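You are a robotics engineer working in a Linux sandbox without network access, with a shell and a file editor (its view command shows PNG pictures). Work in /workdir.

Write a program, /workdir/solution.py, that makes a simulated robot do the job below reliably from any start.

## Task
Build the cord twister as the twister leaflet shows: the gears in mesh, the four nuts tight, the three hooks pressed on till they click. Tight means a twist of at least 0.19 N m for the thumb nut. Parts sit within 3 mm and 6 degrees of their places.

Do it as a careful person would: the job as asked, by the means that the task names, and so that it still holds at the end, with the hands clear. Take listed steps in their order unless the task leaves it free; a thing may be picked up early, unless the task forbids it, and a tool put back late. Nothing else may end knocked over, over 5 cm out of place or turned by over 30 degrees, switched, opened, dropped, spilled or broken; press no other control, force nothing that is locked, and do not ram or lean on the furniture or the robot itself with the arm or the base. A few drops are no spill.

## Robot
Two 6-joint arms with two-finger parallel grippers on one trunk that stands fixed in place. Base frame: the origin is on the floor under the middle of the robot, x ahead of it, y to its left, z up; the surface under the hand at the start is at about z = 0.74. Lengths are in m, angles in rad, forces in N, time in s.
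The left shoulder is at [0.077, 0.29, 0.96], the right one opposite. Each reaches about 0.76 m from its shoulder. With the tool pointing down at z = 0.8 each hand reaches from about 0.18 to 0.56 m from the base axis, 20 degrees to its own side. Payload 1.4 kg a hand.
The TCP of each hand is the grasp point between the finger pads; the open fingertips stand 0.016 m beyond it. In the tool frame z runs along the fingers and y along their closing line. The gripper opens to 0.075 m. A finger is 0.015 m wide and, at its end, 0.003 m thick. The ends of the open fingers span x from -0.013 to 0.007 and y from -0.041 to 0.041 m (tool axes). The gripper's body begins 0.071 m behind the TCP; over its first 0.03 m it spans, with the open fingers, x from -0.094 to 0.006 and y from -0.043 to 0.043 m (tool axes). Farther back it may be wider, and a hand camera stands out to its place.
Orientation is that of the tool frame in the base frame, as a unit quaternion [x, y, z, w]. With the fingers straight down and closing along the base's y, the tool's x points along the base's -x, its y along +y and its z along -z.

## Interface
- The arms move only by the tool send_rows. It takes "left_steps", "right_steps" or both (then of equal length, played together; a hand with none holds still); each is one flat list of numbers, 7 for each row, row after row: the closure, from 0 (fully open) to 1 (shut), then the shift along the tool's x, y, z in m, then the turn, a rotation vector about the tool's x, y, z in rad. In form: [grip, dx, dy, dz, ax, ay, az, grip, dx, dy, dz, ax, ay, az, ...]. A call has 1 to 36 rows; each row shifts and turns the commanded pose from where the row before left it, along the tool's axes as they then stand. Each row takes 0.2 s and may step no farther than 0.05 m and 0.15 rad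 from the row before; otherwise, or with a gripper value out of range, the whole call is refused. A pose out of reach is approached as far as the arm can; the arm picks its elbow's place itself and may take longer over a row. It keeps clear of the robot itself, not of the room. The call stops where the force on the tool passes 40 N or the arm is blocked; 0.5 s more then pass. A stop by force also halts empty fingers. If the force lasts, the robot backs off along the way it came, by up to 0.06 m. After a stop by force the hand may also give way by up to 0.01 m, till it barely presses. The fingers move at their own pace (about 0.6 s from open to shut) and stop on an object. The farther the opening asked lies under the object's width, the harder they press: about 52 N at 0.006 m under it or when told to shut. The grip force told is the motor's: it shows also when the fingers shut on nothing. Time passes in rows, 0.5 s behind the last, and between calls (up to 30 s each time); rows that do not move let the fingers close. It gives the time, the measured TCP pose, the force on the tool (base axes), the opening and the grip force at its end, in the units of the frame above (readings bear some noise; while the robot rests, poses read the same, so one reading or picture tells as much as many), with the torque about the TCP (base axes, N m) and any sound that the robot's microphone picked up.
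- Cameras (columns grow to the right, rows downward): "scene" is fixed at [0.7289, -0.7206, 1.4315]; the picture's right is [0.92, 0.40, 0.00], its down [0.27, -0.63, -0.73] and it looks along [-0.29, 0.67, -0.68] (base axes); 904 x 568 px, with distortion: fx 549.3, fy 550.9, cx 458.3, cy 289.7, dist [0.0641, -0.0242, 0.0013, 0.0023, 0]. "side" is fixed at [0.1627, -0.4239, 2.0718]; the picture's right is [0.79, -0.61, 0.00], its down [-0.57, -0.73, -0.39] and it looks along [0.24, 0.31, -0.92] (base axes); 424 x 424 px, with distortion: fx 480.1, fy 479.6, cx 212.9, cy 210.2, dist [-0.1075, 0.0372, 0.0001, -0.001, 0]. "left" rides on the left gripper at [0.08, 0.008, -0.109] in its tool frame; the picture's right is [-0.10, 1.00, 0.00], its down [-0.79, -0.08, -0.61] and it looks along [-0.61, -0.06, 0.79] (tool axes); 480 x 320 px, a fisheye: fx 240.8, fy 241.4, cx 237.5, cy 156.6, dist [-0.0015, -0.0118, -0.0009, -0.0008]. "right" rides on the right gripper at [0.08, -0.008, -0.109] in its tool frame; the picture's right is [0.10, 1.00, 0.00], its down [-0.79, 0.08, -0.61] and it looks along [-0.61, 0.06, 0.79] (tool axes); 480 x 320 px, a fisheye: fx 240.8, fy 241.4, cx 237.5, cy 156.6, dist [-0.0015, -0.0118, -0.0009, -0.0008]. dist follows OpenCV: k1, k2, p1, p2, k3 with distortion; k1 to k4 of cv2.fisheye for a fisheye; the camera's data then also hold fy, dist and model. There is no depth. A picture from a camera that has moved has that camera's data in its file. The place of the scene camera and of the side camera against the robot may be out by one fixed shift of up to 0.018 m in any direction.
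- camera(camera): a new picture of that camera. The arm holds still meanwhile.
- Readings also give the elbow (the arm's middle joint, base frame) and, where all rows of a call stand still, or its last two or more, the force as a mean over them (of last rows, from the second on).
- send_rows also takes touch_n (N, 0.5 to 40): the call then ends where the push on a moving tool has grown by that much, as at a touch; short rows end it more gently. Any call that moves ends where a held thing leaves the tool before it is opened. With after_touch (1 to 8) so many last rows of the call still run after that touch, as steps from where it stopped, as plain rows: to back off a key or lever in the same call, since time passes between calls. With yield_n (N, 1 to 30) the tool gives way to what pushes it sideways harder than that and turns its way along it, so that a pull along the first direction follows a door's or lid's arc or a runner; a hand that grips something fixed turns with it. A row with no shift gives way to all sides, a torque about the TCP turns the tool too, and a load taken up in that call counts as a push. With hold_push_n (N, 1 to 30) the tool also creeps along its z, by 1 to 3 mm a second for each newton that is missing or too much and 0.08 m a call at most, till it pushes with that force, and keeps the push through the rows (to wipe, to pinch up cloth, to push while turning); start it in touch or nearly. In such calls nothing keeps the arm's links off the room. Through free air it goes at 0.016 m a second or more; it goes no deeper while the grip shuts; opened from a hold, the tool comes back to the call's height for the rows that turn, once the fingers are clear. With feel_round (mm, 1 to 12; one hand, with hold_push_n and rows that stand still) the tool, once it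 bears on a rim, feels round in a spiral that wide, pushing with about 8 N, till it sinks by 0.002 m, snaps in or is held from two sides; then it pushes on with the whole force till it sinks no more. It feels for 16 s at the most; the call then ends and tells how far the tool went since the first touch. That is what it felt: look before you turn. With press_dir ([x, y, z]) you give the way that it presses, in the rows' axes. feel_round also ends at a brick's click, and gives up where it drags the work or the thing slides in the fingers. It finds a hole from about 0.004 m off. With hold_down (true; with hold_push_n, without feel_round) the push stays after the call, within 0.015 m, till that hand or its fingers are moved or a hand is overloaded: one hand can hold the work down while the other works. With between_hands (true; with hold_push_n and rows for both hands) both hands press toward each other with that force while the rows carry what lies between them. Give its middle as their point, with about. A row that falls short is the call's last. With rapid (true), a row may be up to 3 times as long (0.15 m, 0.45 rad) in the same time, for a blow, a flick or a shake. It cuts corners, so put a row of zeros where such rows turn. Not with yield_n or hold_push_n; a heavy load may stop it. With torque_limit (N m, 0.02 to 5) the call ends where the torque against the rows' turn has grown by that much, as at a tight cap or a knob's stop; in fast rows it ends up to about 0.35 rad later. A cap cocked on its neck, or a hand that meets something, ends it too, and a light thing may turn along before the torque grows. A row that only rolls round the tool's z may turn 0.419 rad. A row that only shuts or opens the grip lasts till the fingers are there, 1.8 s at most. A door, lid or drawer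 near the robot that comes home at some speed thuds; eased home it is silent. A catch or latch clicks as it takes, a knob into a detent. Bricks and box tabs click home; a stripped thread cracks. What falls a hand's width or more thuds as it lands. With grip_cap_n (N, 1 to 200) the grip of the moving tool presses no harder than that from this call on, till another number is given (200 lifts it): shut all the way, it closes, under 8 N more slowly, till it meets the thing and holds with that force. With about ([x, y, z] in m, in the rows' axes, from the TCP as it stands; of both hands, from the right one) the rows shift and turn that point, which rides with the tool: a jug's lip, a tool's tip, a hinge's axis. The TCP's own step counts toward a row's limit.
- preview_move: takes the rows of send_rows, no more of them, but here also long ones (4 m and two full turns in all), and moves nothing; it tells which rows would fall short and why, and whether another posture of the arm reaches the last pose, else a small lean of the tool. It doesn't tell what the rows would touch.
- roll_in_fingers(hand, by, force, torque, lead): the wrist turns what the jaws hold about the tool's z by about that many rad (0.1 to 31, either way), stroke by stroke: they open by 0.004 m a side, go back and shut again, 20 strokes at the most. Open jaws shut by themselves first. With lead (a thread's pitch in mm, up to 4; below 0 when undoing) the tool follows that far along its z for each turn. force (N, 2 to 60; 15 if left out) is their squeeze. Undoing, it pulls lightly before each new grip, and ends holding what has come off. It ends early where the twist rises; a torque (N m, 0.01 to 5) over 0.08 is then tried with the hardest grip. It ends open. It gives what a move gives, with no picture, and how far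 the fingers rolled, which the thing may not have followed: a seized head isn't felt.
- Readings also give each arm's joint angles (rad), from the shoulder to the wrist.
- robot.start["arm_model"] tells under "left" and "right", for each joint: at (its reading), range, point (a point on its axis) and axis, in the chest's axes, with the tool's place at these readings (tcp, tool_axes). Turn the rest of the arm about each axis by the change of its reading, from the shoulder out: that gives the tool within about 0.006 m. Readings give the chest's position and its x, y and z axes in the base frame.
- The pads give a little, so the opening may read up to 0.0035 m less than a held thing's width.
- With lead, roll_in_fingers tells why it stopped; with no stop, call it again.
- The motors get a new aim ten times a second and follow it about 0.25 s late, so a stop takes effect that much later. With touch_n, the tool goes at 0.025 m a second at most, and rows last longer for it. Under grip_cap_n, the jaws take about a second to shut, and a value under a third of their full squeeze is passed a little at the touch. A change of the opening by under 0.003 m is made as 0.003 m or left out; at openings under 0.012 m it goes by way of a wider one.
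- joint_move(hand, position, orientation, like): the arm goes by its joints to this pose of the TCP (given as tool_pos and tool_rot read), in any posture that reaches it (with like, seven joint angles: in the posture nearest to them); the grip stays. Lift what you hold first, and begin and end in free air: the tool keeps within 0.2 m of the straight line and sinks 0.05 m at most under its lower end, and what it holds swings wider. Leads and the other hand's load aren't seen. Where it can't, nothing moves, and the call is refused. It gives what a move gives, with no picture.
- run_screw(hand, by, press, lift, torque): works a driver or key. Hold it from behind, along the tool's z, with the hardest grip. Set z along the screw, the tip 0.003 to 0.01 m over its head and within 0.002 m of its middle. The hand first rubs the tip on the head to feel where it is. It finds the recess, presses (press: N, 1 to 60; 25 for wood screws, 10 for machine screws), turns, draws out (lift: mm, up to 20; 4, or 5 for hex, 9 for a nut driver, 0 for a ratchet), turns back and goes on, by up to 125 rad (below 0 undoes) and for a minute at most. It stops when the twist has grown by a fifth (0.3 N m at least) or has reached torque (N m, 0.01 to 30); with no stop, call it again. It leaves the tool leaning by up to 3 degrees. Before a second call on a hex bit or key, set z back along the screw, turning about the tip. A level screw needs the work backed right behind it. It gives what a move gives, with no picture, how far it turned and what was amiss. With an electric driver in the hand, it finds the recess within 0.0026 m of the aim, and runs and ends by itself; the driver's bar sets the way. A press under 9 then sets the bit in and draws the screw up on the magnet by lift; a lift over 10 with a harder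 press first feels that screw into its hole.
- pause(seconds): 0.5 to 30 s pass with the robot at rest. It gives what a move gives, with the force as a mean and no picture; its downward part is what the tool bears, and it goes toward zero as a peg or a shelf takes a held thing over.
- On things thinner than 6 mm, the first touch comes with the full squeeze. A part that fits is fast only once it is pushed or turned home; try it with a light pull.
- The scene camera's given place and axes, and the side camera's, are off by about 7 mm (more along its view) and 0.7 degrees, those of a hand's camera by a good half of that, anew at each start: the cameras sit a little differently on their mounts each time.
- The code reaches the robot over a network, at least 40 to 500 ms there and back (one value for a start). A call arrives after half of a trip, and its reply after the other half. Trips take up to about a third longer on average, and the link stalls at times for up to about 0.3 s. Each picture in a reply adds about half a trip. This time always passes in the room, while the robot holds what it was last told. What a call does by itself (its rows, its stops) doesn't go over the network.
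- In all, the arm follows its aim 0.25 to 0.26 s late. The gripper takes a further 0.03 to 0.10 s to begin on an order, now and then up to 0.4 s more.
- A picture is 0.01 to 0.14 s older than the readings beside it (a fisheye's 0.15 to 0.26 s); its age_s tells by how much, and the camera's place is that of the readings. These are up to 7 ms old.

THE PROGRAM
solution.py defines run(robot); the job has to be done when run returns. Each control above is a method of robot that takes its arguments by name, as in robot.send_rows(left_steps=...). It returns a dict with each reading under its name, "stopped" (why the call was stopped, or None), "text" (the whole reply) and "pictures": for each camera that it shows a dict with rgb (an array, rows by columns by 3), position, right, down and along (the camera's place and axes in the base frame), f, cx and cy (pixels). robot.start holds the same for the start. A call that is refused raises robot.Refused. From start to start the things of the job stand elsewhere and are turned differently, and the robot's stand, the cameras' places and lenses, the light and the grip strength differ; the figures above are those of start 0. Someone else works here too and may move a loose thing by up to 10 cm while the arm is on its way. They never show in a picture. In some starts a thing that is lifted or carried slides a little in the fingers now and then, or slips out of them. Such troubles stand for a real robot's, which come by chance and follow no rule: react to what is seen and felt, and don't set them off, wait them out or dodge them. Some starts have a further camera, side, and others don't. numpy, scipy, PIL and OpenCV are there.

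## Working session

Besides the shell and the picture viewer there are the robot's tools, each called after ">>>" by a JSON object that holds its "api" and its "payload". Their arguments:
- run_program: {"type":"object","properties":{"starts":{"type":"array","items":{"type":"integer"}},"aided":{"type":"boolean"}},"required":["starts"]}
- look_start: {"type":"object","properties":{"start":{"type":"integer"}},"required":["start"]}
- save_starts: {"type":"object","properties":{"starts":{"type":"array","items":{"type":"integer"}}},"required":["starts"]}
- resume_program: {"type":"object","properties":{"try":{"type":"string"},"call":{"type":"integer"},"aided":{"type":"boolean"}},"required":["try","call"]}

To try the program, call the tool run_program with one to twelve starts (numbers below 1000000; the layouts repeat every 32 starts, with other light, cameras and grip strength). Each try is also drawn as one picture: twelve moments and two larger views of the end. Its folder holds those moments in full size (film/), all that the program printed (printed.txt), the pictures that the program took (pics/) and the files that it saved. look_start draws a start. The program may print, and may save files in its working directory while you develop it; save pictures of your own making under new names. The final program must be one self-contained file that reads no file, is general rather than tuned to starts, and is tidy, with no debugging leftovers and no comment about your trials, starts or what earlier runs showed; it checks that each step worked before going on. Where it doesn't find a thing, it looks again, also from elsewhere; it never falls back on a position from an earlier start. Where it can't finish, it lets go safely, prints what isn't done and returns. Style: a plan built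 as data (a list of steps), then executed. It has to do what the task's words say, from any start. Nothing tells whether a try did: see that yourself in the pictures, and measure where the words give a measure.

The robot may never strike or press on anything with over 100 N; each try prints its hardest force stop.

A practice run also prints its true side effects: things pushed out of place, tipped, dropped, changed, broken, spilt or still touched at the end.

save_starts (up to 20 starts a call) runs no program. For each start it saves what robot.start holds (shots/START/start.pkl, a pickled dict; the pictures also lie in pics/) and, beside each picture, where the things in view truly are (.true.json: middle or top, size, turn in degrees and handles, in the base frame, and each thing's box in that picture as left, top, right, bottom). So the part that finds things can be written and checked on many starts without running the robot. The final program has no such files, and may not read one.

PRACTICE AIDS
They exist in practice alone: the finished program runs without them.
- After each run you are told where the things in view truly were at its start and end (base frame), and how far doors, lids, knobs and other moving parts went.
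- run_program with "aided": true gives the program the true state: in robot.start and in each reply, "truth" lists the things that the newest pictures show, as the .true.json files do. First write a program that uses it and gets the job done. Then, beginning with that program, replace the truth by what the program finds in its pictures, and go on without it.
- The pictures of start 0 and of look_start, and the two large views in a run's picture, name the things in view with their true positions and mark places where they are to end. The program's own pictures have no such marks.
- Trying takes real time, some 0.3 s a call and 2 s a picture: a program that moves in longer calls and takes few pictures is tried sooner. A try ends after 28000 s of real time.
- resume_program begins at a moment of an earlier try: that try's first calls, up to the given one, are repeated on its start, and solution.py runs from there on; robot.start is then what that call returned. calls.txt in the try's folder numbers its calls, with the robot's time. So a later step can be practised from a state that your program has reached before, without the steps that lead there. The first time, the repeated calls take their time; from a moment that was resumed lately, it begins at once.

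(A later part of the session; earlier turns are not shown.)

```bash
cd /workdir && cat src/n_push.py src/k_cell.py
```

```text
# ---------------------------------------------------------------- parts that cannot be gripped where they lie

TILE = 6 * MM
STRETCHES = np.array([10, 20, 30, 45, 60, 75, 90, 105, 120]) * MM


class Ways:
    """How long the way is for a pushed part, from each tile of the bench to a roomy place within easy reach."""

    def __init__(self, cell, part):
        self.base, self.start = cell.base, apply(part.frame, part.kind.core)
        x, y = np.meshgrid(*[np.arange(low, high, TILE) for low, high in BENCH.T], indexing="ij")
        points = apply(cell.base.frame, np.dstack([x, y, 0 * x]))
        level, radius = apply(part.frame, part.shape.skin)[:, 2].min(), 9 * MM

        def room(size):
            """How far a ball of this size on the part's level could be shifted, if it touches something."""
            centres = points * [1, 1, 0] + (level + size + 3 * MM) * UP
            return np.min([body.distance(centres) for body in cell.fixtures[2:3] + cell.others(part)], 0) - size

        far = np.min([np.linalg.norm((points - hand.arm.root)[..., :2], axis=-1) for hand in cell.hands], 0)
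        near_part = np.linalg.norm((points - self.start)[..., :2], axis=-1) < 2 * TILE
        self.free = ((room(radius) > 0) | near_part) & (x > BENCH[0, 0] + 20 * MM)
        toll = (1 + (np.maximum(far - 0.6, 0) / 0.06) ** 2 + (room(22 * MM) < 0) + 3 * (room(radius) < 0)
                + (bench_level(cell.base, points) < min(level - 4 * MM, MAT_LEVEL)) + 100 * ~self.free) * TILE
        self.length = np.where((far < 0.55) & (room(45 * MM) > 2.9 * MM) & (x > MAT.low[0] + 25 * MM), 0, 99.0)
        for _ in range(150):
            around = np.pad(self.length, 1, constant_values=99)
            for i, j in itertools.product(range(3), repeat=2):
                onward = around[i:i + len(x), j:j + len(x.T)] + toll * np.hypot(i - 1, j - 1)
                self.length = np.minimum(self.length, onward)

    def gains(self, way):
        """By how much each of the stretches in the direction way shortens the way; nothing beyond an obstacle."""
        local = apply(inverse(self.base.frame), self.start + np.outer(np.r_[0, STRETCHES], way))[:, :2]
        tiles = np.clip((local - BENCH[0]) / TILE, 0, np.array(self.free.shape) - 1).T
        length = map_coordinates(self.length, tiles, order=1)
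        return (length[0] - length[1:]) * np.cumprod(self.free[tuple(tiles.round().astype(int))][1:])


class Pusher:
    """What a hand pushes with: a fingertip, or for more reach the end of a load, which is a body in the tool's axes."""

    def __init__(self, hand, gap, load=None):
        self.hand, self.gap, self.balls = hand, gap, hand.balls(gap, load)
        self.front = hand_balls(gap)[hand_balls(gap)[:, 2] > -25 * MM]
        if load:
            rims = [ring_marks(x, y, z, radius, 3 * MM) for x, y, low, top, radius in load.shape.bulk.cylinders
                    for z in np.linspace(low, top, 2 + int((top - low) / (4 * MM)))]
            self.front = np.vstack([self.front[::4], np.pad(apply(load.frame, np.vstack(rims)[:, :3]), ((0, 0), (0, 1)))])

    def poses(self, part, way, height):
        """Tool poses that put the tip at the height behind the part, and how broad the pusher's front is there."""
        hand, balls, core = self.hand, self.front, apply(part.frame, part.kind.core)
        sway, tilt, roll = grid(*map(np.radians, (range(-60, 61, 12), range(0, 76, 3), range(-120, 121, 12))))
        axes = tool_axes(heading(core - hand.arm.root) + sway, tilt) @ about("z", roll)
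        axes = axes[hand.margin(pose(axes, core - axes @ balls[balls[:, 2].argmax(), :3])) > -0.15]
        frame = np.array([way, np.cross(UP, way), UP])
        ahead, aside, up = np.moveaxis(frame @ axes @ balls[:, :3].T, 1, 0)
        ahead, up = ahead + balls[:, 3], up - balls[:, 3]
        tip, skin = up.argmin(1), (apply(part.frame, part.shape.skin) - core) @ frame.T
        rise = up - up.min(1, keepdims=True)
        low = (rise + height - core[2] < skin[:, 2].max()) & (abs(balls[:, 1] - balls[tip, 1:2]) < 30 * MM)
        foremost = np.where(low, ahead, -1).max(1)
        front = low & (ahead > foremost[:, None] - 2.5 * MM) & (rise < 12 * MM)
        left, right = np.where(front, aside, -1).max(1), np.where(front, aside, 1).min(1)
        places = np.c_[skin[:, 0].min() - RUN_UP - foremost, -(left + right) / 2, height - core[2] - up.min(1)]
        tools = pose(axes, core + places @ frame)
        good = front.any(1) & (balls[tip, 2] > 12 * MM) & (lowest_point(self.balls, tools) > height - 0.5 * MM)
        return tools[good], (left - right)[good]


RUN_UP = 5 * MM


def plan_push(cell, part):
    """The push that brings the part on the most, as its pusher, the first tool pose and the shift; None if none does."""
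    pushers = [Pusher(hand, gap, hand.load) for hand in cell.hands for gap in ([hand.width] if hand.part else [0, OPENING])]
    ways, extent = Ways(cell, part), apply(part.frame, part.shape.skin)[:, 2]
    heights = [height for height in extent.min() + np.array([4, 10.5, 22]) * MM if height < extent.max() - 3 * MM]
    headings = [(ways.gains(way), way) for way in about("z", np.radians(np.arange(0, 360, 15)))[:, :, 0]]
    best = (1 * MM, None)
    for gains, way in sorted(headings, key=lambda entry: -entry[0].max()):
        for height, pusher in itertools.product(heights, pushers):
            worth, hand = 1 - 25 * (height - heights[0]), pusher.hand
            if 0.75 * worth * gains.max() < best[0]:
                continue
            tools, fronts = pusher.poses(part, way, height)
            merit = worth * np.clip(0.4 + fronts / (16 * MM), 0, 1) / (1 + hand.staleness(tools))
            bodies, ease, alive = cell.obstacles(hand, [part]), np.ones(len(tools)), np.arange(len(tools))

            def sift(shift, bodies, balls=pusher.balls):
                """Those of the poses that are still worth trying after they have been tested at the shift."""
                frames = shifted(tools[alive], shift)
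                ease[alive] = np.minimum(ease[alive], np.interp(hand.margin(frames), [0.02, 0.021, 0.3], [0, 0.7, 1]))
                kept = merit[alive] * ease[alive] * gains.max() > best[0]
                room = clearance(balls, frames[kept], bodies) / MM if kept.any() else []
                ease[alive[kept]] = np.minimum(ease[alive[kept]], np.interp(room, [-2, -1.9, 2, 3.4], [0, 0.15, 0.6, 1]))
                return alive[merit[alive] * ease[alive] * gains.max() > best[0]]

            alive = sift(0 * UP, bodies, pusher.balls[::7])
            alive = alive[np.argsort(-(merit * ease)[alive])[:300]]
            for rise in (0, 15 * MM, HOVER):
                alive = sift(rise * UP, bodies + [part])
            for stretch, gain in zip(STRETCHES[:gains.argmax() + 1], gains):
                alive = alive[fronts[alive] > (stretch - 45 * MM) / 7]
                alive = sift((stretch + RUN_UP) * way, bodies)
                for k in alive[np.argsort(-(merit * ease)[alive])[:1]]:
                    best = max(best, (merit[k] * ease[k] * gain, (pusher, tools[k], stretch * way)), key=lambda b: b[0])
    return best[1]


class Fetcher(Handler):
    """Brings parts out of places where the fingers cannot get round them."""

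    def push(self, part, push):
        """Pushes the part some way toward a better place. Tells whether there was such a push."""
        if push is None:
            return False
        pusher, start, shift = push
        hand = pusher.hand
        hand.gap = 0 if hand.part else pusher.gap
        hand.tried.append(start)
        shot = self.look_from(hand, shifted(start, HOVER * UP))
        if hand.part:
            tip = hand.load.frame[:3, 3]
            self.inspect(hand, shot)
            start = start @ pose(place=tip - hand.load.frame[:3, 3])
        seen, score, _ = track(part, shot, self.others(part) + hand.held())
        if score > LEAST_FIT and np.linalg.norm(seen.middle - part.middle) < 8 * MM:
            start = shifted(start, (seen.middle - part.middle) * [1, 1, 0.5])
        part.unsure, hand.exit = True, hand.aim
        hand.go([start], rest=2, stride=8 * MM)
        hand.settle(start, 1.5 * MM, 1)
        hand.go([shifted(hand.aim, shift + 1.6 * RUN_UP * unit(shift))], rest=3, stride=5 * MM)
        part.frame = shifted(part.frame, shift)
        hand.exit = hand.within_reach(shifted(hand.aim, HOVER * UP - RUN_UP * unit(shift)))
        hand.withdraw()
        self.look_anew(part)
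        return True

    def grip_on(self, part, bodies):
        """A move that takes the part where it lies, among the fixtures and the bodies."""
        idle = {hand: self.obstacles(hand, self.parts) for hand in self.hands}
        return plan_move(self.hands, part, [(part.frame, 0)], [], lambda hand: idle[hand] + bodies)

    def take_rake(self):
        """Takes the drive gear by its upper end, so that its long shaft can push what the fingers cannot reach."""
        slant, height = np.arctan2(DRIVE.grasps[:, 0, 2], -DRIVE.grasps[:, 2, 2]), DRIVE.grasps[:, 2, 3]
        dislikes = abs(slant - 45 * DEG) / (10 * DEG) + (65 * MM - height) / (12 * MM)
        for _ in range(4):
            gear = next(part for part in self.parts if part.kind is DRIVE)
            move = plan_move(self.hands, gear, [(shifted(self.base.frame, 50 * MM * UP), 0)], self.free_spots(gear),
                             lambda hand: self.obstacles(hand, [gear]), dislikes)
            if move is None:
                return
            if self.advance(gear, move):
                move.hand.raking = True
                return

    def shaded(self):
        """The parts that would be hard to grip behind the finished twister, each with a move that takes it now."""
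        far = [part for part in self.parts if part.kind not in (LID, PINION) and part.middle[0] > self.base.frame[0, 3]]
        return [(part, self.grip_on(part, [other for other in self.parts if other is not part]))
                for part in far if not is_easy(self.grip_on(part, [Body(TWISTER, self.base.frame)]))]

    def gather(self):
        """Fetches the shaded parts, as far as that can be done now."""
        left, rakes = [], 2
        for _ in range(40):
            raking = any(hand.raking for hand in self.hands)
            jobs = [job for job in self.shaded() if job[0] not in left]
            if not jobs:
                break
            part, move = max(jobs, key=lambda job: is_easy(job[1]) != raking)
            push = None if is_easy(move) else plan_push(self, part)
            cramped = not is_easy(move) and (push is None or np.linalg.norm(push[2]) < 55 * MM)
            if cramped and rakes and not raking and part.kind is not DRIVE:
                rakes -= 1
                self.take_rake()
            elif push:
                self.push(part, push)
            elif move is None:
                left.append(part)
            elif raking:
                self.regain()
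            else:
                move.hand.tried.append(move.pick)
                self.pick(part, move)
                self.regain()
        self.regain()


def is_easy(move):
    return move is not None and move.cost < 6

# ---------------------------------------------------------------- the work cell

class Cell:
    """The two hands and what is known about the bench. level is the height that the hands travel and look above."""

    def __init__(self, robot):
        self.robot = robot
        self.hands = [Hand(robot, "left"), Hand(robot, "right")]
        self.fixtures = [Body(STAND, pose()), Body(TABLE, pose(place=(0.4, 0, PLATE_LEVEL)))]
        self.base, self.parts, self.survey = None, [], []
        self.level = HIGH_LEVEL

    def partner(self, hand):
        return self.hands[hand is self.hands[0]]

    def obstacles(self, hand, skip=()):
        """What the hand has to keep clear of once its partner is out of the way."""
        other = self.partner(hand)
        idle = other.bodies() + other.held() if other.busy else [Body(IDLE_HAND, self.rest_pose(other))]
        return [b for b in self.fixtures + self.parts if not any(b is s for s in skip)] + idle

    def others(self, *skip):
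        """The bodies on the bench that may hide something."""
        return [b for b in self.fixtures[3:] + self.parts if not any(b is s for s in skip)]

    def rest_pose(self, hand):
        return pose(tool_axes(0.5 * np.sign(hand.arm.root[1]), 0), hand.arm.root * [0, 1.42, 0] + [0.28, 0, 0.98])

    def travel(self, hand, goal, rest=2):
        """Takes the hand through free air to the goal, with its partner out of the way unless that is busy."""
        other = self.partner(hand)
        if not other.busy and np.linalg.norm(difference(other.aim, self.rest_pose(other))[:3]) > 0.02:
            self.park(other)
        self.move(hand, goal, rest)

    def park(self, hand):
        self.move(hand, self.rest_pose(hand), 1)

    def move(self, hand, goal, rest):
        for patience in (1, 2, 5):
            bodies = self.fixtures + self.parts + self.partner(hand).bodies() + self.partner(hand).held()
            path = route(hand, hand.aim, hand.within_reach(goal), bodies, self.level)
            if path is None:
                raise Trouble(f"the {hand.side} hand finds no free way")
            stopped = hand.play(path, rest=rest)
            if not stopped and lengths(np.array([hand.frame, hand.aim]), 5 * MM, 1.1 * DEG)[0] < patience:
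                return
            if stopped not in (None, "out of reach"):
                break
            hand.anchor()
        raise Trouble(f"the {hand.side} hand did not get to its place: {stopped or 'it lags behind'}")

    def look_from(self, hand, frame):
        self.travel(hand, frame, rest=3)
        return hand.look()

    def overview(self, stations):
        """Pictures of the bench from camera stations (x, y on the hand's own side, tilt)."""
        shots = []
        for hand in self.hands:
            for x, y, tilt in stations:
                eye = np.array([x, y * np.sign(hand.arm.root[1]), 1.06])
                axes = tool_axes(0.3 * heading(eye - hand.arm.root), tilt * DEG)
                nearer = np.outer(np.arange(0, 0.5, 0.05), (hand.arm.root - eye) * [1, 1, 0])
                frames = pose(axes, eye + nearer - axes @ hand.mount[:3, 3])
                shots.append(self.look_from(hand, frames[np.argmax(hand.margin(frames) > 0.1)]))
        self.survey += shots
        return shots

    def set_base(self, base):
        self.base = base
        self.fixtures[1:] = [Body(shape, base.frame) for shape in (TABLE, MAT, STOPS, RACK, RAILS)]
        self.fixtures += [base, Body(LEAFLET, base.frame @ pose(place=LEAFLET_PLACE - [30 * MM, 0, 0]))]

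    def find_station(self):
        """Finds the base and calibrates both arms on it."""
        for hand in self.hands:
            hand.anchor()
        for stations in OVERVIEWS:
            found = [body for body in map(find_base, self.overview(stations)) if body]
            if found:
                break
        else:
            raise Trouble("the base is nowhere to be seen")
        self.set_base(consensus(found))
        views = [self.base_views(hand) for hand in self.hands[::-1]][::-1]
        base, misses = calibrate(self.hands, views, consensus([body for seen in views for _, body in seen]))
        if np.median(misses) > 8:
            raise Trouble("the views of the base do not agree")
        self.set_base(base)
        for shot in self.survey:
            shot.hand.place_shot(shot)
        self.fixtures[-1] = find_leaflet(base, self.survey)

    def base_views(self, hand, count=8):
        """Sightings of the base from postures that differ as much as they can."""
        frames, sights, distances = viewpoints(hand, self.base.frame[:3, 3], np.arange(0.21, 0.46, 0.04))
        balls = hand.balls(OPENING)
        cost = np.where(lowest_point(balls, frames) > HIGH_LEVEL + 0.015, view_costs(sights, distances, 60 * DEG), np.inf)
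        frames = frames[np.argsort(cost)[:max(60, np.sum(cost < cost.min() + 1.6))]]
        frames = frames[clearance(balls, frames, self.obstacles(hand)) > 35 * MM]
        joints, chosen = hand.joints(frames), [0]
        while len(chosen) < min(2 * count, len(frames)):
            apart = np.linalg.norm((joints[:, None] - joints[chosen]) * [2, 1, 1, 1, 1, 0.5], axis=2)
            chosen.append(int(apart.min(1).argmax()))
        seen = []
        for k in sorted(chosen[:count], key=lambda k: joints[k, 5]) + chosen[count:]:
            if len(seen) < count:
                self.survey.append(self.look_from(hand, frames[k]))
                body = find_base(self.survey[-1])
                seen += [(self.survey[-1], body)] if body else []
        if len(seen) < 4:
            raise Trouble(f"the {hand.side} camera does not make out the base")
        return seen

    def look_at(self, target, distance, elevation=55, unlike=(), skip=()):
        """A picture of the target, from another side than the shots unlike."""
        hand, frame = self.viewpoint(target, distance, elevation, [shot.eye for shot in unlike], 40, skip)
        shot = self.look_from(hand, frame)
        shot.blockers += hand.held()
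        return shot

    def viewpoint(self, target, distance, elevation, eyes, apart, skip=()):
        """A hand that is not busy and its pose for a clear view of the target, at about the distance and elevation.

        The line of sight is to be apart by so many degrees from those of the eyes. The bodies skip may hide the target.
        """
        options = []
        probes = target + box(*np.array([(-10, -10, -2), (10, 10, 6)]) * MM)
        screens = [b for b in self.others(*skip) if b.distance(target[None], 0.1)[0] < 0.1]
        screens += [Body(hand_shape(hand.width), hand.frame) for hand in self.hands if hand.busy]
        for hand in [hand for hand in self.hands if not hand.busy]:
            frames, sights, distances = viewpoints(hand, target, distance + np.arange(0, 0.3, 0.03), sides=(-20, 0, 20))
            balls, bodies = hand.balls(OPENING, hand.load), self.obstacles(hand)
            room = (30 if self.partner(hand).busy else 18) * MM
            cost = view_costs(sights, distances, elevation * DEG)
            cost += 0.15 * abs(hand.joints(frames) - hand.joints(hand.aim)).sum(1)
            for eye in eyes:
                cost += 0.075 * np.maximum(apart - np.arccos(np.clip(sights @ unit(target - eye), -1, 1)) / DEG, 0)
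            order = np.argsort(np.where(lowest_point(balls, frames) > self.level, cost, np.inf))[:900]
            free = (k for piece in np.array_split(order, 15) if len(piece)
                    for k in piece[clearance(balls, frames[piece], bodies) > room])
            for k in itertools.islice(free, 60):
                eye = target - distances[k] * sights[k]
                hidden = np.any([b.hides(eye, probes) for b in screens + hand.held(frames[k])], 0)
                options.append((cost[k] + 6 * np.mean(hidden), hand, frames[k]))
                if not np.any(hidden):
                    break
        if not options:
            raise Trouble("no camera can be brought to look there")
        return min(options, key=lambda option: option[0])[1:]


LOW_LEVEL, HIGH_LEVEL = 0.806, 0.85
OVERVIEWS = [[(0.22, 0.38, -12), (0.40, 0.40, 12), (0.40, 0.12, 12), (0.22, 0.12, -12)],
             [(0.25, 0.25, -10), (0.33, 0.50, 0), (0.46, 0.27, 22), (0.33, 0.02, 5)]]
```

```bash
cd /workdir && cat src/f_hand.py src/g_space.py
```

```text
# ---------------------------------------------------------------- hand

FINGER_BACK = np.array([(-7.2, 0, 16), (-17.7, 0, 5), (-27.2, 0, -10), (-36.6, 0, -25), (-46.9, 0, -40)])
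FINGER_OUTSIDE = np.array([(6.3, 2.3, 16), (6.8, 4.2, 3), (6.7, 6.6, -10), (8.4, 9.4, -22), (8.6, 14.7, -35),
                           (9.0, 20.3, -50)])
# Cross sections of a finger: z, then from and to in x, then its thickness.
FINGER_CUTS = np.array([(16, -7, 6.5, 3), (3, -17, 7, 4.8), (-10, -27, 7, 7.2), (-22, -35, 8, 10), (-40, -49, 9, 18),
                        (-55, -72, 9, 25), (-71, -94, 9, 27)])
OPENING = 75 * MM
# Under load the links bend on by this share of what the joints give, which the readings do not show.
FLEX = 0.1
# The springs of the joints, in N m per rad.
SPRINGS = np.array([200, 550, 200, 12, 12, 12.0])
IDLE_HAND = Shape(hulls=[box((-110, -50, -290), (20, 50, 16)), box((0, -25, -130), (100, 25, -90))])


def hand_shape(width):
    """Fingers and palm, as they block the hand camera's view."""
    hulls = [box((-94, -46, -105), (9, 46, -66))]
    for side, (a, b) in itertools.product((1, -1), ((0, 2), (2, 3), (3, 6))):
        hulls.append([(x, side * (width / MM / 2 + y), z) for z, back, front, thick in FINGER_CUTS[[a, b]]
                      for x in (back, front) for y in (0.6, thick)])
    return Shape(hulls=hulls)


@functools.lru_cache(maxsize=64)
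def hand_balls(width):
    """Balls (x, y, z, radius) that fill the fingers, the palm and the wrist."""
    balls = []
    for z in (14.5, 11, 7, 3, -2, -7, -13, -20, -28, -38, -49, -61):
        back, front, thick = (np.interp(-z, -FINGER_CUTS[:, 0], FINGER_CUTS[:, k]) for k in (1, 2, 3))
        radius = thick / 2
        count = int(np.ceil((front - back - thick) / max(3.5, 1.3 * radius))) + 1
        balls += [(x, side * (width / MM / 2 + radius), z, radius)
                  for x in np.linspace(back + radius, front - radius, count) for side in (1, -1)]
    balls += [(x, y, -78, 17) for x in np.linspace(-80, -16, 4) for y in np.linspace(-34, 34, 5)]
    balls += [(-4, y, z, 10) for y in np.linspace(-36, 36, 9) for z in (-69, -86)]
    balls += [(-44, 0, z, 36) for z in (-120, -150, -180)] + [(-44, 0, -225, 48), (-95, 0, -168, 40)]
    return np.array(balls) * MM


def camera_balls(camera):
    """Balls that fill the hand camera and its rod."""
    lens = camera[:3, 3] / MM
    housing = lens - 4 * camera[:3, 2]
    balls = [(*(housing + camera[:3, :3] @ corner), 8) for corner in box((-6, -6, -6), (6, 6, 6))]
    balls += [(*(lens + share * (np.array([-44, 0, -112]) - lens)), 6) for share in np.linspace(0.12, 0.75, 9)]
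    return np.array(balls) * MM


class Hand:
    """Moves one arm. Its public poses are true ones; the motors' readings differ by the joint offsets."""

    def __init__(self, robot, side):
        start = robot.start
        self.robot, self.side = robot, side
        self.arm = Arm(start["arm_model"][side], np.array(start["chest position"]))
        self.told_mount = inverse(self.arm.start) @ Shot(start["pictures"][side]).told
        self.mount, self.offsets, self.stand = self.told_mount, np.zeros(6), np.zeros(3)
        self.command = self.arm.start
        self.gap, self.load, self.part, self.exit = OPENING, None, None, None
        self.tried, self.clicked, self.raking = [], False, False
        self.note(start)

    def note(self, reply):
        self.reply = reply
        self.reading = pose(Rotation.from_quat(reply[self.side + "_tool_rot"]).as_matrix(),
                            reply[self.side + "_tool_pos"])
        self.width = reply[self.side + "_grip_width"]
        self.clicked |= "snap" in reply["text"]
        self.force, self.torque = (np.array(reply[self.side + name]) for name in ("_contact_force", "_ft_torque"))

    def true(self, reading):
        return self.frame_at(self.arm.joints(reading))

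    def joints(self, frame):
        return self.arm.joints(shifted(frame, -self.stand)) - self.offsets

    def frame_at(self, joints):
        return shifted(self.arm.forward(joints + self.offsets), self.stand)

    def margin(self, frame):
        return self.arm.margin(self.joints(frame))

    def balls(self, width, load=None):
        """Balls that fill the hand and the load, a body in the tool's axes."""
        balls = np.vstack([hand_balls(width), camera_balls(self.mount)])
        if load is None:
            return balls
        skin = apply(load.frame, np.vstack([load.shape.bulk.skin, load.shape.marks[::8, :3]]))
        return np.vstack([balls, np.c_[skin, np.zeros(len(skin))]])

    def staleness(self, frames):
        """A cost for poses like those at which something has gone wrong before."""
        cost = np.zeros(len(frames))
        for old in self.tried:
            apart = np.linalg.norm(frames[:, :3, 3] - old[:3, 3], axis=1) / (30 * MM)
            askew = np.linalg.norm(frames[:, :3, :3] - old[:3, :3], axis=(1, 2)) / 0.7
            cost += 3 * np.clip(1 - np.maximum(apart, askew) ** 2, 0, 1)
        return cost

    def bodies(self):
        """Bodies around the hand and its forearm as they stand."""
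        wrist, elbow = apply(self.aim, -self.arm.reach), np.array(self.reply[self.side + "_elbow"])
        limb = Shape(hulls=[np.vstack([box(end / MM - 50, end / MM + 50) for end in (wrist, elbow)])])
        return [Body(IDLE_HAND, self.aim), Body(limb, pose())]

    def held(self, frame=None):
        """The load as a body in the room, if there is one, with the hand where it is or at the frame."""
        return [Body(self.load.shape, (self.frame if frame is None else frame) @ self.load.frame)] if self.load else []

    def within_reach(self, frame):
        return self.frame_at(np.clip(self.joints(frame), self.arm.low, self.arm.high))

    @property
    def frame(self):
        joints = self.arm.joints(self.reading)
        return self.frame_at(joints + FLEX * (joints - self.arm.joints(self.command)))

    @property
    def aim(self):
        return self.true(self.command)

    @property
    def busy(self):
        """Whether the hand is bringing a part to its place, and so has the right of way."""
        return self.part is not None and not self.raking

    def rows(self, frames, gaps, stride, twist):
        """Rows that take the command through the frames, none longer than stride or twist. The robot reads 4 decimals."""
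        rows, command = [], self.command
        joints = np.clip(self.joints(np.array(frames)), self.arm.low, self.arm.high)
        for target, gap in zip(self.arm.forward(joints), gaps):
            step = difference(target, command)
            count = int(np.ceil(max(np.linalg.norm(step[:3]) / stride, np.linalg.norm(step[3:]) / twist, 1e-9)))
            for left in range(count, 0, -1):
                shift, spin = np.round(difference(target, command).reshape(2, 3) @ command[:3, :3] / left, 4).tolist()
                command = command @ pose(turn(spin), shift)
                rows.append(([float(np.clip(1 - gap / OPENING, 0, 1)), *shift, *spin], command))
        return rows

    def play(self, frames, gaps=None, rest=0, stride=0.045, twist=0.14, **options):
        """Commands the frames in turn and rests for some rows. Gives why it stopped early, if it did."""
        frames = list(frames) + [frames[-1]] * rest
        gaps = list(np.broadcast_to(self.gap if gaps is None else gaps, len(frames) - rest))
        rows = self.rows(frames, gaps + gaps[-1:] * rest, stride, twist)
        for first in range(0, len(rows), 36):
            chunk = rows[first:first + 36]
            reply = self.robot.send_rows(**{self.side + "_steps": [x for row, _ in chunk for x in row]}, **options)
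            self.note(reply)
            self.command, self.gap = chunk[-1][1], (1 - chunk[-1][0][0]) * OPENING
            if reply["stopped"] or "out of reach" in reply["text"]:
                self.command = self.reading
                return reply["stopped"] or "out of reach"
        return None

    def go(self, frames, rest=0, **options):
        """Moves through free air."""
        stopped = self.play(frames, rest=rest, **options)
        if stopped:
            raise Trouble(f"the {self.side} hand was stopped: {stopped}")

    def settle(self, target, within=0.5 * MM, tries=4):
        """Corrects for the joints' friction till the hand is at the target."""
        for _ in range(tries):
            miss = difference(target, self.frame)
            if np.linalg.norm(miss[:3]) < within and np.linalg.norm(miss[3:]) < 12 * within:
                break
            self.go([nudged(self.aim, 0.75 * miss)], rest=2)

    def anchor(self):
        """Makes the command known, by a move of the joints to the nearest pose with some reach to spare."""
        goal = self.arm.forward(np.clip(self.arm.joints(self.reading), self.arm.low + 0.05, self.arm.high - 0.05))
        like = np.maximum(self.reply[self.side + "_joint angles"], [-9, -9, -9, self.arm.low[2] + 0.1, -9, -9, -9])
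        self.note(self.robot.joint_move(hand=self.side, position=goal[:3, 3].tolist(), like=like.tolist(),
                                        orientation=Rotation.from_matrix(goal[:3, :3]).as_quat().tolist()))
        self.command = goal

    def lower(self, bottom, step=2.5 * MM, line=None):
        """Lowers the hand down to the height bottom, and tells whether it was held up before.

        While the hand is above the pose line, its load is steered to pass where that pose has it.
        """
        free = None
        while self.frame[2, 3] > bottom:
            before, aim = self.frame[2, 3], shifted(self.aim, -step * UP)
            if free is not None and line is not None and before > line[2, 3]:
                load = self.load.frame
                gains = [0.7, 0.7, 0, 0, 0, 0.6 * (self.load.shape.radius > 60 * MM)]
                aim = nudged(aim @ load, gains * difference(line @ load, self.frame @ load)) @ inverse(load)
            self.go([aim], rest=2, stride=5 * MM)
            state = np.array([self.frame[2, 3] - self.aim[2, 3], self.force[2]])
            free = state if free is None else free
            lag, push = state - free
            if lag > 5 * MM or push > 4 or (lag > 2 * MM and push > 1.5 and before - self.frame[2, 3] < 0.4 * step):
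                return True
        return False

    def press(self, pushes, floor):
        """Presses the load down with these forces in turn, keeping it upright, till it clicks or gets to the floor."""
        start = self.frame
        origin = (start @ self.load.frame)[:3, 3]
        for push in pushes:
            mouth, joints = (self.frame @ self.load.frame)[:3, 3], self.joints(self.frame)
            if self.clicked or self.frame[2, 3] < floor or np.linalg.norm((mouth - origin)[:2]) > 6 * MM:
                break
            _, slope = jacobian(lambda step: (self.frame_at(joints + step) @ self.load.frame)[:3, 3], np.zeros(6))
            give, aside = slope.T / SPRINGS[:, None], 0.6 * self.force * [1, 1, 0]
            aside = aside / max(1, np.linalg.norm(slope @ give @ aside) / (2 * MM))
            aim = self.frame_at(self.joints(self.aim) + give @ (aside - 0.8 * (push - self.force[2]) * UP))
            aim = shifted(aim, 0.4 * (origin - mouth) * [1, 1, 0])
            aim = swung(aim, mouth, 0.7 * difference(start, self.frame)[3:])
            if self.play([aim], rest=2, stride=0.01, twist=0.04):
                break
        self.ease()

    def ease(self):
        """Stops pressing."""
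        self.go([self.frame], rest=2, stride=0.01, twist=0.04)

    def withdraw(self):
        """Goes straight back to where the hand last was in free air."""
        if self.exit is not None:
            self.go([self.exit], rest=3, stride=8 * MM, twist=0.05)
            self.exit = None

    def set_gap(self, gap, **options):
        self.go([self.aim], gaps=gap, **options)

    def look(self):
        shot = Shot(self.robot.camera(camera=self.side)["pictures"][self.side])
        shot.hand, shot.width, shot.reading = self, self.width, shot.told @ inverse(self.told_mount)
        self.place_shot(shot)
        return shot

    def place_shot(self, shot):
        shot.tool = self.true(shot.reading)
        shot.frame = shot.tool @ self.mount
        shot.blockers = [Body(hand_shape(shot.width), shot.tool)]


def find_mount(hand, shots):
    """The camera's true place on the hand, and its doubt, from the outline of the dark fingers."""
    def outline(shot, mount):
        shot.frame = mount
        marks, inward = [], []
        for side in (1, -1):
            for line, way in ((FINGER_BACK, side), (FINGER_OUTSIDE, -side)):
                if line is FINGER_OUTSIDE or shot.width > 30 * MM:
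                    marks.append(path_marks((line + (0, shot.width / MM / 2 + 0.6, 0)) * (1, side, 1), 2.5))
                    inward += [way] * len(marks[-1])
        points, directions = np.vstack(marks)[:, :3] * MM, np.vstack(marks)[:, 3:]
        pixels = shot.pixels(points)
        along = unit(shot.pixels(points + 1e-4 * directions) - pixels)
        normals = np.c_[-along[:, 1], along[:, 0]]
        return points, pixels, normals * (np.sign(normals[:, 0]) * inward)[:, None]

    def darkening(shot, pixels, normals, half):
        return (shot.sample(pixels - half * normals) - shot.sample(pixels + half * normals)).mean(-1)

    shifts = np.stack(grid(np.arange(-24, 25.0), np.arange(-24, 25.0)), -1)
    score = 0
    for shot in shots:
        _, pixels, normals = outline(shot, hand.told_mount)
        score = score + darkening(shot, pixels + shifts[:, None], normals, 3).clip(-30, 30).mean(1)
    sideways = -shifts[score.argmax()] / shots[0].focal * np.linalg.norm(hand.told_mount[:3, 3])
    mount = shifted(hand.told_mount, hand.told_mount[:3, :2] @ sideways)
    known = np.linalg.inv(spread(4 * MM, 0.35 * DEG))
    for sigma in (5, 4, 3, 2, 1.5, 1, 1):
        normal, pull = known, known @ difference(mount, hand.told_mount)
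        for shot in shots:
            points, pixels, normals = outline(shot, mount)
            steps = np.arange(-2 * sigma, 2 * sigma + 0.01, 0.1)
            contrast = darkening(shot, pixels + steps[:, None, None] * normals, normals, 0.8)
            best = (contrast * np.exp(-0.1 * (steps / sigma) ** 2)[:, None]).argmax(0)
            targets = pixels + steps[best, None] * normals

            def misses(step):
                shot.frame = nudged(mount, step)
                return ((shot.pixels(points) - targets) * normals).sum(1)

            miss, slope = jacobian(misses, np.zeros(6))
            weights = np.clip(contrast.max(0) / 12 - 0.2, 0, 1) / (1 + (miss / (0.6 * sigma)) ** 2) / len(shots)
            normal, pull = normal + slope.T @ (weights[:, None] * slope), pull + slope.T @ (weights * miss)
        mount = nudged(mount, -np.linalg.solve(normal, pull))
    return mount, np.linalg.inv(normal)


# ---------------------------------------------------------------- free space

def between(start, goal, count):
    return nudged(start, np.linspace(0, 1, count + 1)[:, None] * difference(goal, start))


def lengths(path, place, spin):
    """The lengths of a path's pieces, in units of place metres or spin radians, whichever is more."""
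    steps = difference(path[1:], path[:-1])
    return np.maximum(np.linalg.norm(steps[:, :3], axis=1) / place, np.linalg.norm(steps[:, 3:], axis=1) / spin)


def clearance(balls, frames, bodies):
    """For each frame, the least gap between the balls that ride on it and the bodies."""
    points = apply(frames, balls[:, :3])
    low, high = points.min((0, 1)), points.max((0, 1))
    least = np.full(len(frames), 0.05)
    for body in bodies:
        if np.linalg.norm(body.middle - np.clip(body.middle, low, high)) < body.shape.radius + 0.1:
            near = body.distance(frames[:, :3, 3], 0.35) < 0.35
            gaps = body.distance(points[near], 0.1) - balls[:, 3]
            least[near] = np.minimum(least[near], gaps.min(1, initial=1))
    return least


def route(hand, start, goal, bodies, least_level, room=20 * MM):
    """Waypoints from start to goal that keep the hand and its load off the bodies; None if there are none."""
    balls = hand.balls(max(hand.gap, hand.width), hand.load)

    def allowed(frames):
        return np.clip(hand.joints(frames), hand.arm.low, hand.arm.high)

    def raised(frames, level):
        lift = np.maximum(level - lowest_point(balls, frames), 0)
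        return hand.frame_at(allowed(shifted(frames, np.outer(lift, UP))))

    short = np.linalg.norm(goal[:2, 3] - start[:2, 3]) < 40 * MM
    options = []
    for level in [0] * int(short) + list(np.arange(least_level, 0.97, 0.025)):
        first, last = allowed(raised(np.array([start, goal]), level))
        middle = raised(hand.frame_at(np.linspace(first, last, 3 + int(abs(last - first).max() / 0.025))), level)
        rise, sink = (between(a, b, 1 + int(lengths(np.array([a, b]), 8 * MM, 0.04)[0]))
                      for a, b in ((start, middle[0]), (middle[-1], goal)))
        path = np.concatenate([rise[:-1], middle, sink[1:]])
        gaps = clearance(balls, path, bodies)
        way = np.r_[0, np.cumsum(lengths(path, 1, 10))]
        lack = np.minimum(room, np.minimum(gaps[0] + 0.1 * way, gaps[-1] + 0.1 * (way[-1] - way))) - gaps
        if lack.max() < 2 * MM:
            return paced(path, gaps)
        if gaps[len(rise) - 1:].min() > min(gaps[-1], 4 * MM) - 2 * MM:
            options.append((lack[len(rise) - 1:].max() + 0.02 * level, path, gaps))
    return paced(*min(options, key=lambda option: option[0])[1:]) if options else None


def paced(path, gaps):
    """Waypoints along the path, one for each row: the closer to something, the slower."""
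    beats = np.r_[0, np.cumsum(lengths(path, np.clip(gaps[1:], 0.012, 0.043), 0.135))]
    at = np.interp(np.linspace(0, beats[-1], 2 + int(beats[-1])), beats, np.arange(len(path)))[1:]
    piece = np.minimum(at.astype(int), len(path) - 2)
    return nudged(path[piece], (at - piece)[:, None] * difference(path[piece + 1], path[piece]))


def viewpoints(hand, target, distances, rolls=(-80, -40, 0, 40, 80), sides=(0,)):
    """Reachable tool poses that put the target in the camera's view, with the lines of sight and their lengths."""
    sway, tilt, roll, lean, side, distance = grid(*map(np.radians, (range(-60, 61, 15), range(-20, 61, 10), rolls,
                                                                   (14, 21), sides)), distances)
    axes = tool_axes(heading(target - hand.arm.root) + sway, tilt) @ about("z", roll)
    sights = (axes @ unit(np.c_[-np.tan(lean), np.tan(side), np.ones(len(lean))])[..., None])[..., 0]
    frames = pose(axes, target - distance[:, None] * sights - axes @ hand.mount[:3, 3])
    reached = hand.margin(frames) > 0.08
    return frames[reached], sights[reached], distance[reached]


def view_costs(sights, distances, elevation):
    return distances / 0.07 + abs(np.arcsin(-sights[:, 2]) - elevation) / (14 * DEG)


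def lowest_point(balls, frames):
    return (frames[:, 2, 3:] + frames[:, 2, :3] @ balls[:, :3].T - balls[:, 3]).min(1)
```

```bash
cd /workdir && cat src/i_grasp.py src/l_finder.py
```

```text
# ---------------------------------------------------------------- grasps

SPARE_GAP = 10 * MM
FLIPPED = about("x", np.pi)


def pad_contact(points):
    """Which points (x, y, z in the tool's axes) lie between the finger pads."""
    x, z = points[..., 0] / MM, points[..., 2] / MM
    return (z < 15.5) & (z > -14) & (x < 6) & (x > np.interp(-z, -FINGER_CUTS[:, 0], FINGER_CUTS[:, 1]) + 1)


class Kind:
    """A kind of part, of which the kit has count.

    It shows on the chart's layer colour, at the height over the bench. holds are the round sections (bottom, top,
    diameter) that the fingers may pinch. tilts are those at which it lies on a flat top, leans those at which it may
    lean on an edge. rests maps the tilts at which it may be let go to the tilts at which it then lies. teeth is how
    often its outline repeats in a turn, 0 if it is round. meshes tells that its turn matters, and flips that both
    ends are alike. proof is how well its outline has to fit the pictures.
    """

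    def __init__(self, name, count, shape, colour, height, holds, tilts, leans=(), rests=(), teeth=0, meshes=False,
                 flips=False, proof=0.43):
        self.name, self.count, self.shape, self.colour, self.height = name, count, shape, colour, height * MM
        self.tilts, self.leans, self.rests = tilts, leans, dict(rests)
        self.teeth, self.meshes, self.flips, self.proof = teeth, meshes, flips, proof
        self.core = np.mean(holds[0][:2]) * MM * UP
        tables = [self.pinches(*np.array(hold) * MM) for hold in holds]
        self.grasps, self.widths, self.flaws = (np.concatenate(column) for column in zip(*tables))

    def pinches(self, bottom, top, width):
        """Tool poses in the part's axes that close along its y, with their widths and what each lacks in hold."""
        pads = np.array([(-4, 0, 0), (-2, 0, 5), (0, 0, 9), (0, 0, 12.5), (-4, 0, 12.5), (3, 0, 12.5)]) * MM
        heights = np.linspace(bottom + 2 * MM, top - 2 * MM, 2 + int((top - bottom) / (7 * MM)))
        tilt, pad, height = grid(np.radians(np.arange(-180, 180, 5)), np.arange(len(pads)), heights)
        axes = tool_axes(0, tilt)
        grasps = pose(axes, np.outer(height, UP) - (axes @ pads[pad][..., None])[..., 0])
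        line = apply(inverse(grasps), np.outer(np.arange(bottom + 0.25 * MM, top, 0.5 * MM), UP))
        errors = 1.5 * MM * np.array([(1, 0, 0), (-1, 0, 0), (0, 0, 1), (0, 0, -1)])
        contact = np.min([pad_contact(line + error).sum(1) for error in errors], 0) * 0.5 * MM
        free = clearance(hand_balls(width + 4 * MM), grasps, [Body(self.shape, pose())])
        good = (contact > 1.9 * MM) & (free > 1.5 * MM)
        ahead = np.min([clearance(hand_balls(width + SPARE_GAP), shifted(grasps, 3 * MM * grasps[:, :3, :3] @ error),
                                  [Body(self.shape, pose())]) for error in unit(errors[:3])], 0)
        flaws = (1.5 * np.clip(1 - contact / (10 * MM), 0, 1) ** 2 + np.array([0, 0, 0.1, 0.5, 1.2, 1.2])[pad]
                 + 0.4 * np.clip(1 - ahead / (2 * MM), 0, 1))
        return grasps[good], np.full(good.sum(), width), flaws[good]


class Stances:
    """The ways in which the hands can hold a part at any of the given frames, each with a cost.

    The costs first count reach and height alone; check adds the nearness of obstacles.
    """

    def __init__(self, hands, kind, frames, grasps, widths):
        self.hands, self.kind, self.frames = hands, kind, frames
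        rise = frames[:, 2, :3] @ grasps[:, :3, :3].transpose(2, 1, 0)
        at, grasp = np.nonzero((rise[2] < -0.15) & (rise[0] < 0.7) & (abs(rise[1]) < 0.55))
        floors = np.minimum(apply(frames, kind.shape.skin)[..., 2].min(1), MAT_LEVEL).clip(TABLE_LEVEL)
        columns = []
        for k, hand in enumerate(hands):
            balls = hand.balls(20 * MM)
            balls = balls[ConvexHull(balls[:, :3]).vertices]
            for piece in np.array_split(np.arange(len(at)), 1 + len(at) // 20000):
                tools = frames[at[piece]] @ grasps[grasp[piece]]
                margin = hand.margin(tools)
                heights = tools[:, 2, 3:] + tools[:, 2, :3] @ balls[:, :3].T - balls[:, 3]
                room = np.minimum(heights.min(1) - TABLE_LEVEL, heights[:, balls[:, 2] > 0].min(1) - floors[at[piece]])
                good = (margin > 0.02) & (room > LEAST_ROOM)
                tools, piece = tools[good], piece[good]
                cost = (np.clip(1 - margin[good] / 0.4, 0, 1) ** 2 + 0.6 * (1 + tools[:, 2, 2])
                        + 2 * abs(tools[:, 2, 1]) + 0.05 * abs(hand.joints(tools)[:, 5]) + hand.staleness(tools))
                columns.append((np.full(len(piece), k), at[piece], grasp[piece], tools, cost, crowding(room[good])))
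        self.hand, self.at, self.grasp, self.tools, self.plain, crowded = map(np.concatenate, zip(*columns))
        self.widths, self.cost = widths[self.grasp], self.plain + crowded
        self.checked, self.ways = np.zeros(len(self.cost), bool), np.tile(UP, (len(self.cost), 1))

    def check(self, chosen, obstacles):
        """Finds the way in and out of the chosen stances, straight up or along the fingers, and their true costs."""
        own = [Body(self.kind.shape, pose())]
        for k, width in set(zip(self.hand[chosen], self.widths[chosen])):
            these = chosen[(self.hand[chosen] == k) & (self.widths[chosen] == width)]
            hand, tools = self.hands[k], self.tools[these]
            balls, bodies = hand.balls(width + SPARE_GAP), obstacles(hand)
            to_part = inverse(self.frames[self.at[these]])

            def scrapes(ways):
                return np.any([clearance(balls, to_part @ shifted(tools, s * MM * ways), own) < 1.5 * MM
                               for s in (6, 14, 24)], 0)

            ways = np.where(scrapes(UP)[:, None], -tools[:, :3, 2], UP)
            path = [tools, shifted(tools, 15 * MM * UP), shifted(tools, HOVER * ways)]
            room = np.min([clearance(balls, frames, bodies) - extra * MM for frames, extra in zip(path, (0, 1, 3))], 0)
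            blocked = (room < LEAST_ROOM) | scrapes(ways) | (hand.margin(path[2]) < 0.01)
            self.cost[these] = np.where(blocked, np.inf, self.plain[these] + crowding(room))
            self.checked[these], self.ways[these] = True, ways


HOVER, LEAST_ROOM = 35 * MM, 1.5 * MM


def crowding(room):
    return 2 * np.clip(1 - room / (6 * MM), 0, 1) ** 2


def spins(frame, start=0.0):
    return frame @ pose(about("z", start + np.radians(np.arange(0, 360, 10))))


def laid_on(shape, axes, spot):
    """The frame with these axes in which the shape stands on the spot."""
    middle, lowest = axes @ shape.middle, (shape.skin @ axes[2]).min()
    return pose(axes, spot - [middle[0], middle[1], lowest])


def resting_frames(kind, spot):
    """Frames in which the part may be let go on the spot, and a label of the pose that each one ends in."""
    frames, labels = [], []
    for (tilt, rest), sign, yaw in itertools.product(kind.rests.items(), (1, -1), range(0, 360, 20)):
        if tilt or sign > 0:
            frames.append(laid_on(kind.shape, about("z", yaw * DEG) @ about("y", sign * tilt * DEG), spot))
            labels.append((*spot, rest, (yaw + 90 - 90 * sign) % 360 if rest % 180 else 0))
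    return frames, labels


class Move:
    """One pick and put: the hand, its pose and way out at either end, and the part's frame at the far end."""

    def __init__(self, part, stances, pick, put, final, cost):
        self.hand, self.width = stances.hands[stances.hand[pick]], stances.widths[pick]
        self.pick, self.put, self.final, self.cost = stances.tools[pick], stances.tools[put], final, cost
        self.pick_way, self.put_way = stances.ways[pick], stances.ways[put]
        self.goal = self.put @ inverse(self.pick) @ part.frame


def plan_move(hands, part, goals, spots, obstacles, dislikes=None):
    """The first move of the cheapest chain that takes the part to a goal, setting it down on spots if need be.

    goals are pairs of a frame and a cost, and dislikes further costs of the kind's grasps for the last move.
    The search runs over poses of the part and grasps, linked by stances.
    """
    kind, axes = part.kind, part.frame[:3, :3]
    level = np.arctan2(-axes[2, 1], -axes[2, 0]) if abs(axes[2, 2]) < 0.99 else 0.0
    ends = [(frame, cost) for frame, cost in goals] + [(flipped(f, kind), cost) for f, cost in goals if kind.flips]
    frames = [spins(frame, level) for frame in [part.frame] + [frame for frame, _ in ends]]
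    extra = np.repeat([0] + [cost for _, cost in ends], 36)
    places = [0] * 36 + [1] * 36 * len(ends)
    phases = list(np.arange(len(places)) % (36 // np.gcd(36, kind.teeth))) if kind.meshes else [0] * len(places)
    names = {}
    for spot in spots:
        resting, labels = resting_frames(kind, spot)
        frames.append(np.array(resting).reshape(-1, 4, 4))
        places += [names.setdefault(label, 2 + len(names)) for label in labels]
    stances = Stances(hands, kind, np.concatenate(frames), kind.grasps, kind.widths)
    padding = np.zeros(len(places) - len(extra), int)
    place, extra, phase = (np.r_[column, padding][stances.at] for column in (places, extra, phases))
    _, grasp = np.unique((phase * 2 + stances.hand) * len(kind.grasps) + stances.grasp, return_inverse=True)
    flaws = kind.flaws[stances.grasp]
    if dislikes is not None:
        extra = extra + (place == 1) * dislikes[stances.grasp]

    def least(index, values):
        found = np.full(max(len(names) + 2, index.max(initial=0) + 1), np.inf)
        np.minimum.at(found, index, values)
        return found

    def spread_from(source, leave, arrive):
        """Least costs from the source pose to each stance's pose and grasp."""
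        at_pose = np.where(np.arange(len(names) + 2) == source, 0, np.inf)
        for _ in range(4 if spots else 1):
            in_hand = least(grasp, at_pose[place] + leave)
            at_pose = np.minimum(at_pose, least(place, in_hand[grasp] + arrive))
        return at_pose[place], in_hand[grasp]

    for _ in range(200):
        picks = np.where(place == 1, np.inf, stances.cost + flaws + 3 * (place > 1))
        puts = np.where(place == 0, np.inf, stances.cost + extra)
        before_pick, before_put = spread_from(0, picks, puts)
        after_put, after_pick = spread_from(1, puts, picks)
        through = np.minimum(before_pick + picks + after_pick, before_put + puts + after_put)
        best = through.min(initial=np.inf)
        if np.isinf(best):
            return None
        if np.all(stances.checked[through < best + 1e-6]):
            pick = np.where(place == 0, picks + after_pick, np.inf).argmin()
            put = np.where(grasp == grasp[pick], puts + after_put, np.inf).argmin()
            return Move(part, stances, pick, put, place[put] == 1, best)
        waiting = np.flatnonzero(~stances.checked & np.isfinite(through))
        stances.check(waiting[np.argsort(through[waiting])[:150]], obstacles)
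    return None


def flipped(frame, kind):
    return frame @ pose(FLIPPED, 2 * kind.shape.middle[2] * UP)


DRIVE = Kind("drive gear", 1, DRIVE_GEAR, "red", 30, [(43.2, 54.5, 15.8), (54.5, 68, 7.4), (34, 43.2, 53.5)],
             (0, 54, 133), (40, 68, 106, 120), {54: 54, 40: 54, 70: 54}, teeth=20)
PINION = Kind("small gear", 3, SMALL_GEAR, "detail", 16, [(20.8, 32.2, 15.8), (32.2, 50, 7.4)],
              (0, 39, 115), (25, 55, 98, 128), {39: 39, 55: 39}, teeth=12, meshes=True)
SLEEVE = Kind("spacer", 4, SPACER, "dark", 14, [(0, 35.5, 15.8)],
              (0, 90), (74,), {0: 0, 90: 90, 180: 180}, flips=True, proof=0.56)
THUMB_NUT = Kind("thumb nut", 4, NUT, "yellow", 8, [(6, 14, 24.8)],
                 (0, 46, 90, 180), (14, 30, 60, 75, 110, 135, 160),
                 {0: 0, 12: 0, 50: 50, 65: 50, 90: 90, 100: 90, 180: 180}, proof=0.55)
STRAND_HOOK = Kind("hook", 3, HOOK, "detail", 8, [(0, 17, 17.4)],
                   (0, 90), (55, 73, 107), {0: 0, 12: 0, 90: 90}, teeth=1, proof=0.45)
LID = Kind("cover", 1, COVER, "yellow", 12, [(4, 22.5, 21.6)], (0,), teeth=1, meshes=True, proof=0.55)
KINDS = (LID, DRIVE, PINION, THUMB_NUT, SLEEVE, STRAND_HOOK)


class Part(Body):
    """A part of the kit. seat is where it has been fitted, and unsure tells that it may have moved."""

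    def __init__(self, kind, frame, doubt):
        super().__init__(kind.shape, frame, doubt)
        self.kind, self.seat, self.unsure = kind, None, False


# ---------------------------------------------------------------- taking stock

SWEEP = [(-170, 300), (100, 300), (140, 170), (140, 50), (-170, 80), (-170, -80), (140, -50), (140, -170), (20, -330),
         (-170, -320)]
LEAST_FIT, GOOD_FIT = 0.3, 0.43


class Finder(Cell):
    """Finds the loose parts: first their places on a chart of the bench, then their poses from close by."""

    def missing(self, kind):
        known = self.parts + [hand.part for hand in self.hands if hand.part]
        return max(0, kind.count - sum(part.kind is kind for part in known))

    def beware(self):
        """Keeps the hands above the height that the parts not yet found may have."""
        self.level = HIGH_LEVEL if self.missing(DRIVE) or self.missing(PINION) else LOW_LEVEL

    def on_bench(self, places, z):
        return apply(self.base.frame, np.c_[places, np.full(len(places), z)] * MM)

    def sweep(self, targets, elevation):
        return [self.look_at(target, 0.24, elevation) for target in targets]

    def take_stock(self):
        self.beware()
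        self.survey += self.sweep(self.on_bench(SWEEP, -30), 75)
        self.fixtures += Chart(self.base, self.survey, self.others(), 20 * MM).cloth()
        for kind in KINDS:
            homes = self.on_bench(RACK_HOLES, 0) if kind is PINION else []
            self.search(kind, self.survey, homes)
        self.survey = []
        for kind in KINDS:
            self.find_again(kind)

    def find_again(self, kind, place=None):
        """Finds the missing parts of the kind, around the place or else anywhere on the bench."""
        self.beware()
        if place is not None:
            self.search(kind, self.sweep(place + 70 * MM * ring_marks(0, 0, 0, 1)[::3, :3], 70))
        for elevation, strict in ((75, 1), (55, 0.85)):
            if self.missing(kind):
                self.search(kind, self.sweep(self.on_bench(SWEEP + [(0, 0)], -30), elevation), strict=strict)
        if self.missing(kind):
            raise Trouble(f"a {kind.name} is nowhere to be seen")

    def search(self, kind, shots, homes=(), strict=1, more=0):
        """Examines the homes and what looks like the kind in the shots, till the missing parts and more are found."""
        for home in homes:
            self.examine(kind, home)
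        wanted = self.missing(kind) + more
        if wanted:
            screens = [body for body in self.fixtures[:1] + self.others() if (kind, body.shape) != (LID, RAILS)]
            chart = Chart(self.base, shots, screens, kind.height)
            for place in chart.places(kind)[:wanted + 5]:
                taken = any(np.linalg.norm(part.middle[:2] - place[:2]) < 16 * MM for part in self.parts)
                if wanted and not taken:
                    wanted -= self.examine(kind, place, strict=strict)

    def supports(self, kind, place):
        """The heights of what a part of the kind may rest on at the place, the likeliest first."""
        if kind is PINION and np.linalg.norm((self.on_bench(RACK_HOLES, 0) - place)[:, :2], axis=1).min() < 10 * MM:
            return [PLATE_LEVEL - 4 * MM]
        levels = [PLATE_LEVEL + RAILS.high[2]] if kind is LID else []
        for body in self.fixtures + self.parts:
            if body.shape in (TABLE, MAT, RACK, BASE, COVER):
                slab, local = body.shape.corners[0], apply(inverse(body.frame), place)
                if np.all((local > slab.min(0))[:2] & (local < slab.max(0))[:2]):
                    levels.append(body.frame[2, 3] + slab[:, 2].max())
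        return sorted(levels or [TABLE_LEVEL], reverse=True)[:1 + (kind is LID)]

    def examine(self, kind, place, last=None, strict=1):
        """Looks at the place from two sides, and notes the part of the kind there. last is a frame it may have."""
        levels = self.supports(kind, place)
        target = np.r_[place[:2], levels[0] + kind.height]
        distance, shots = max(0.16, 0.11 + 1.5 * kind.shape.radius), []
        guesses = [] if last is None else [last]
        for count in (2, 3):
            while len(shots) < count:
                shots.append(self.look_at(target, distance, unlike=shots))
            found = [follow(kind, Body(kind.shape, frame, spread(4 * MM, 5 * DEG)), shots, self.others()) for frame in guesses]
            for level in levels:
                if all(score < kind.proof for _, score in found[len(guesses):]):
                    found.append(identify(kind, np.r_[target[:2], level + kind.height], level, shots, self.others()))
            body, score = likeliest(found, shots, self.others())
            if not 0.6 * LEAST_FIT < score < 1.2 * kind.proof:
                break
            guesses, target = [body.frame], body.middle
        if score < strict * kind.proof:
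            return False
        self.parts.append(self.settled(kind, body))
        self.beware()
        return True

    def settled(self, kind, body):
        """The part at the body's pose, laid on what bears it."""
        axis, frame, lean = body.frame[:3, 2], body.frame, 4 * DEG
        tilt = min(np.radians(kind.tilts), key=lambda tilt: abs(tilt - np.arccos(axis[2])))
        if abs(tilt - np.arccos(axis[2])) < min(7 * DEG, 4 * MM / kind.shape.radius):
            flat = np.r_[np.sin(tilt) * unit(axis[:2]), np.cos(tilt)]
            frame, lean = swung(frame, body.middle, align(axis, flat)), 0.7 * DEG
        skin = apply(frame, kind.shape.skin)
        feet = skin if lean > DEG else [np.r_[apply(frame, kind.core)[:2], skin[:, 2].min()]]
        sink = [min(foot[2] - np.array(self.supports(kind, foot)), key=abs) for foot in feet]
        doubt = spread(np.array([3, 3, 3.5]) * MM, [lean, lean, 3 * DEG]) + spin_doubt(frame, 5 * DEG)
        return Part(kind, shifted(frame, -min(sink) * (abs(min(sink)) < 8 * MM) * UP), doubt)

    def look_anew(self, part):
        """Finds a part that may have moved."""
        self.parts.remove(part)
        self.beware()
        if not self.examine(part.kind, part.middle, part.frame):
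            self.find_again(part.kind, part.middle)
```

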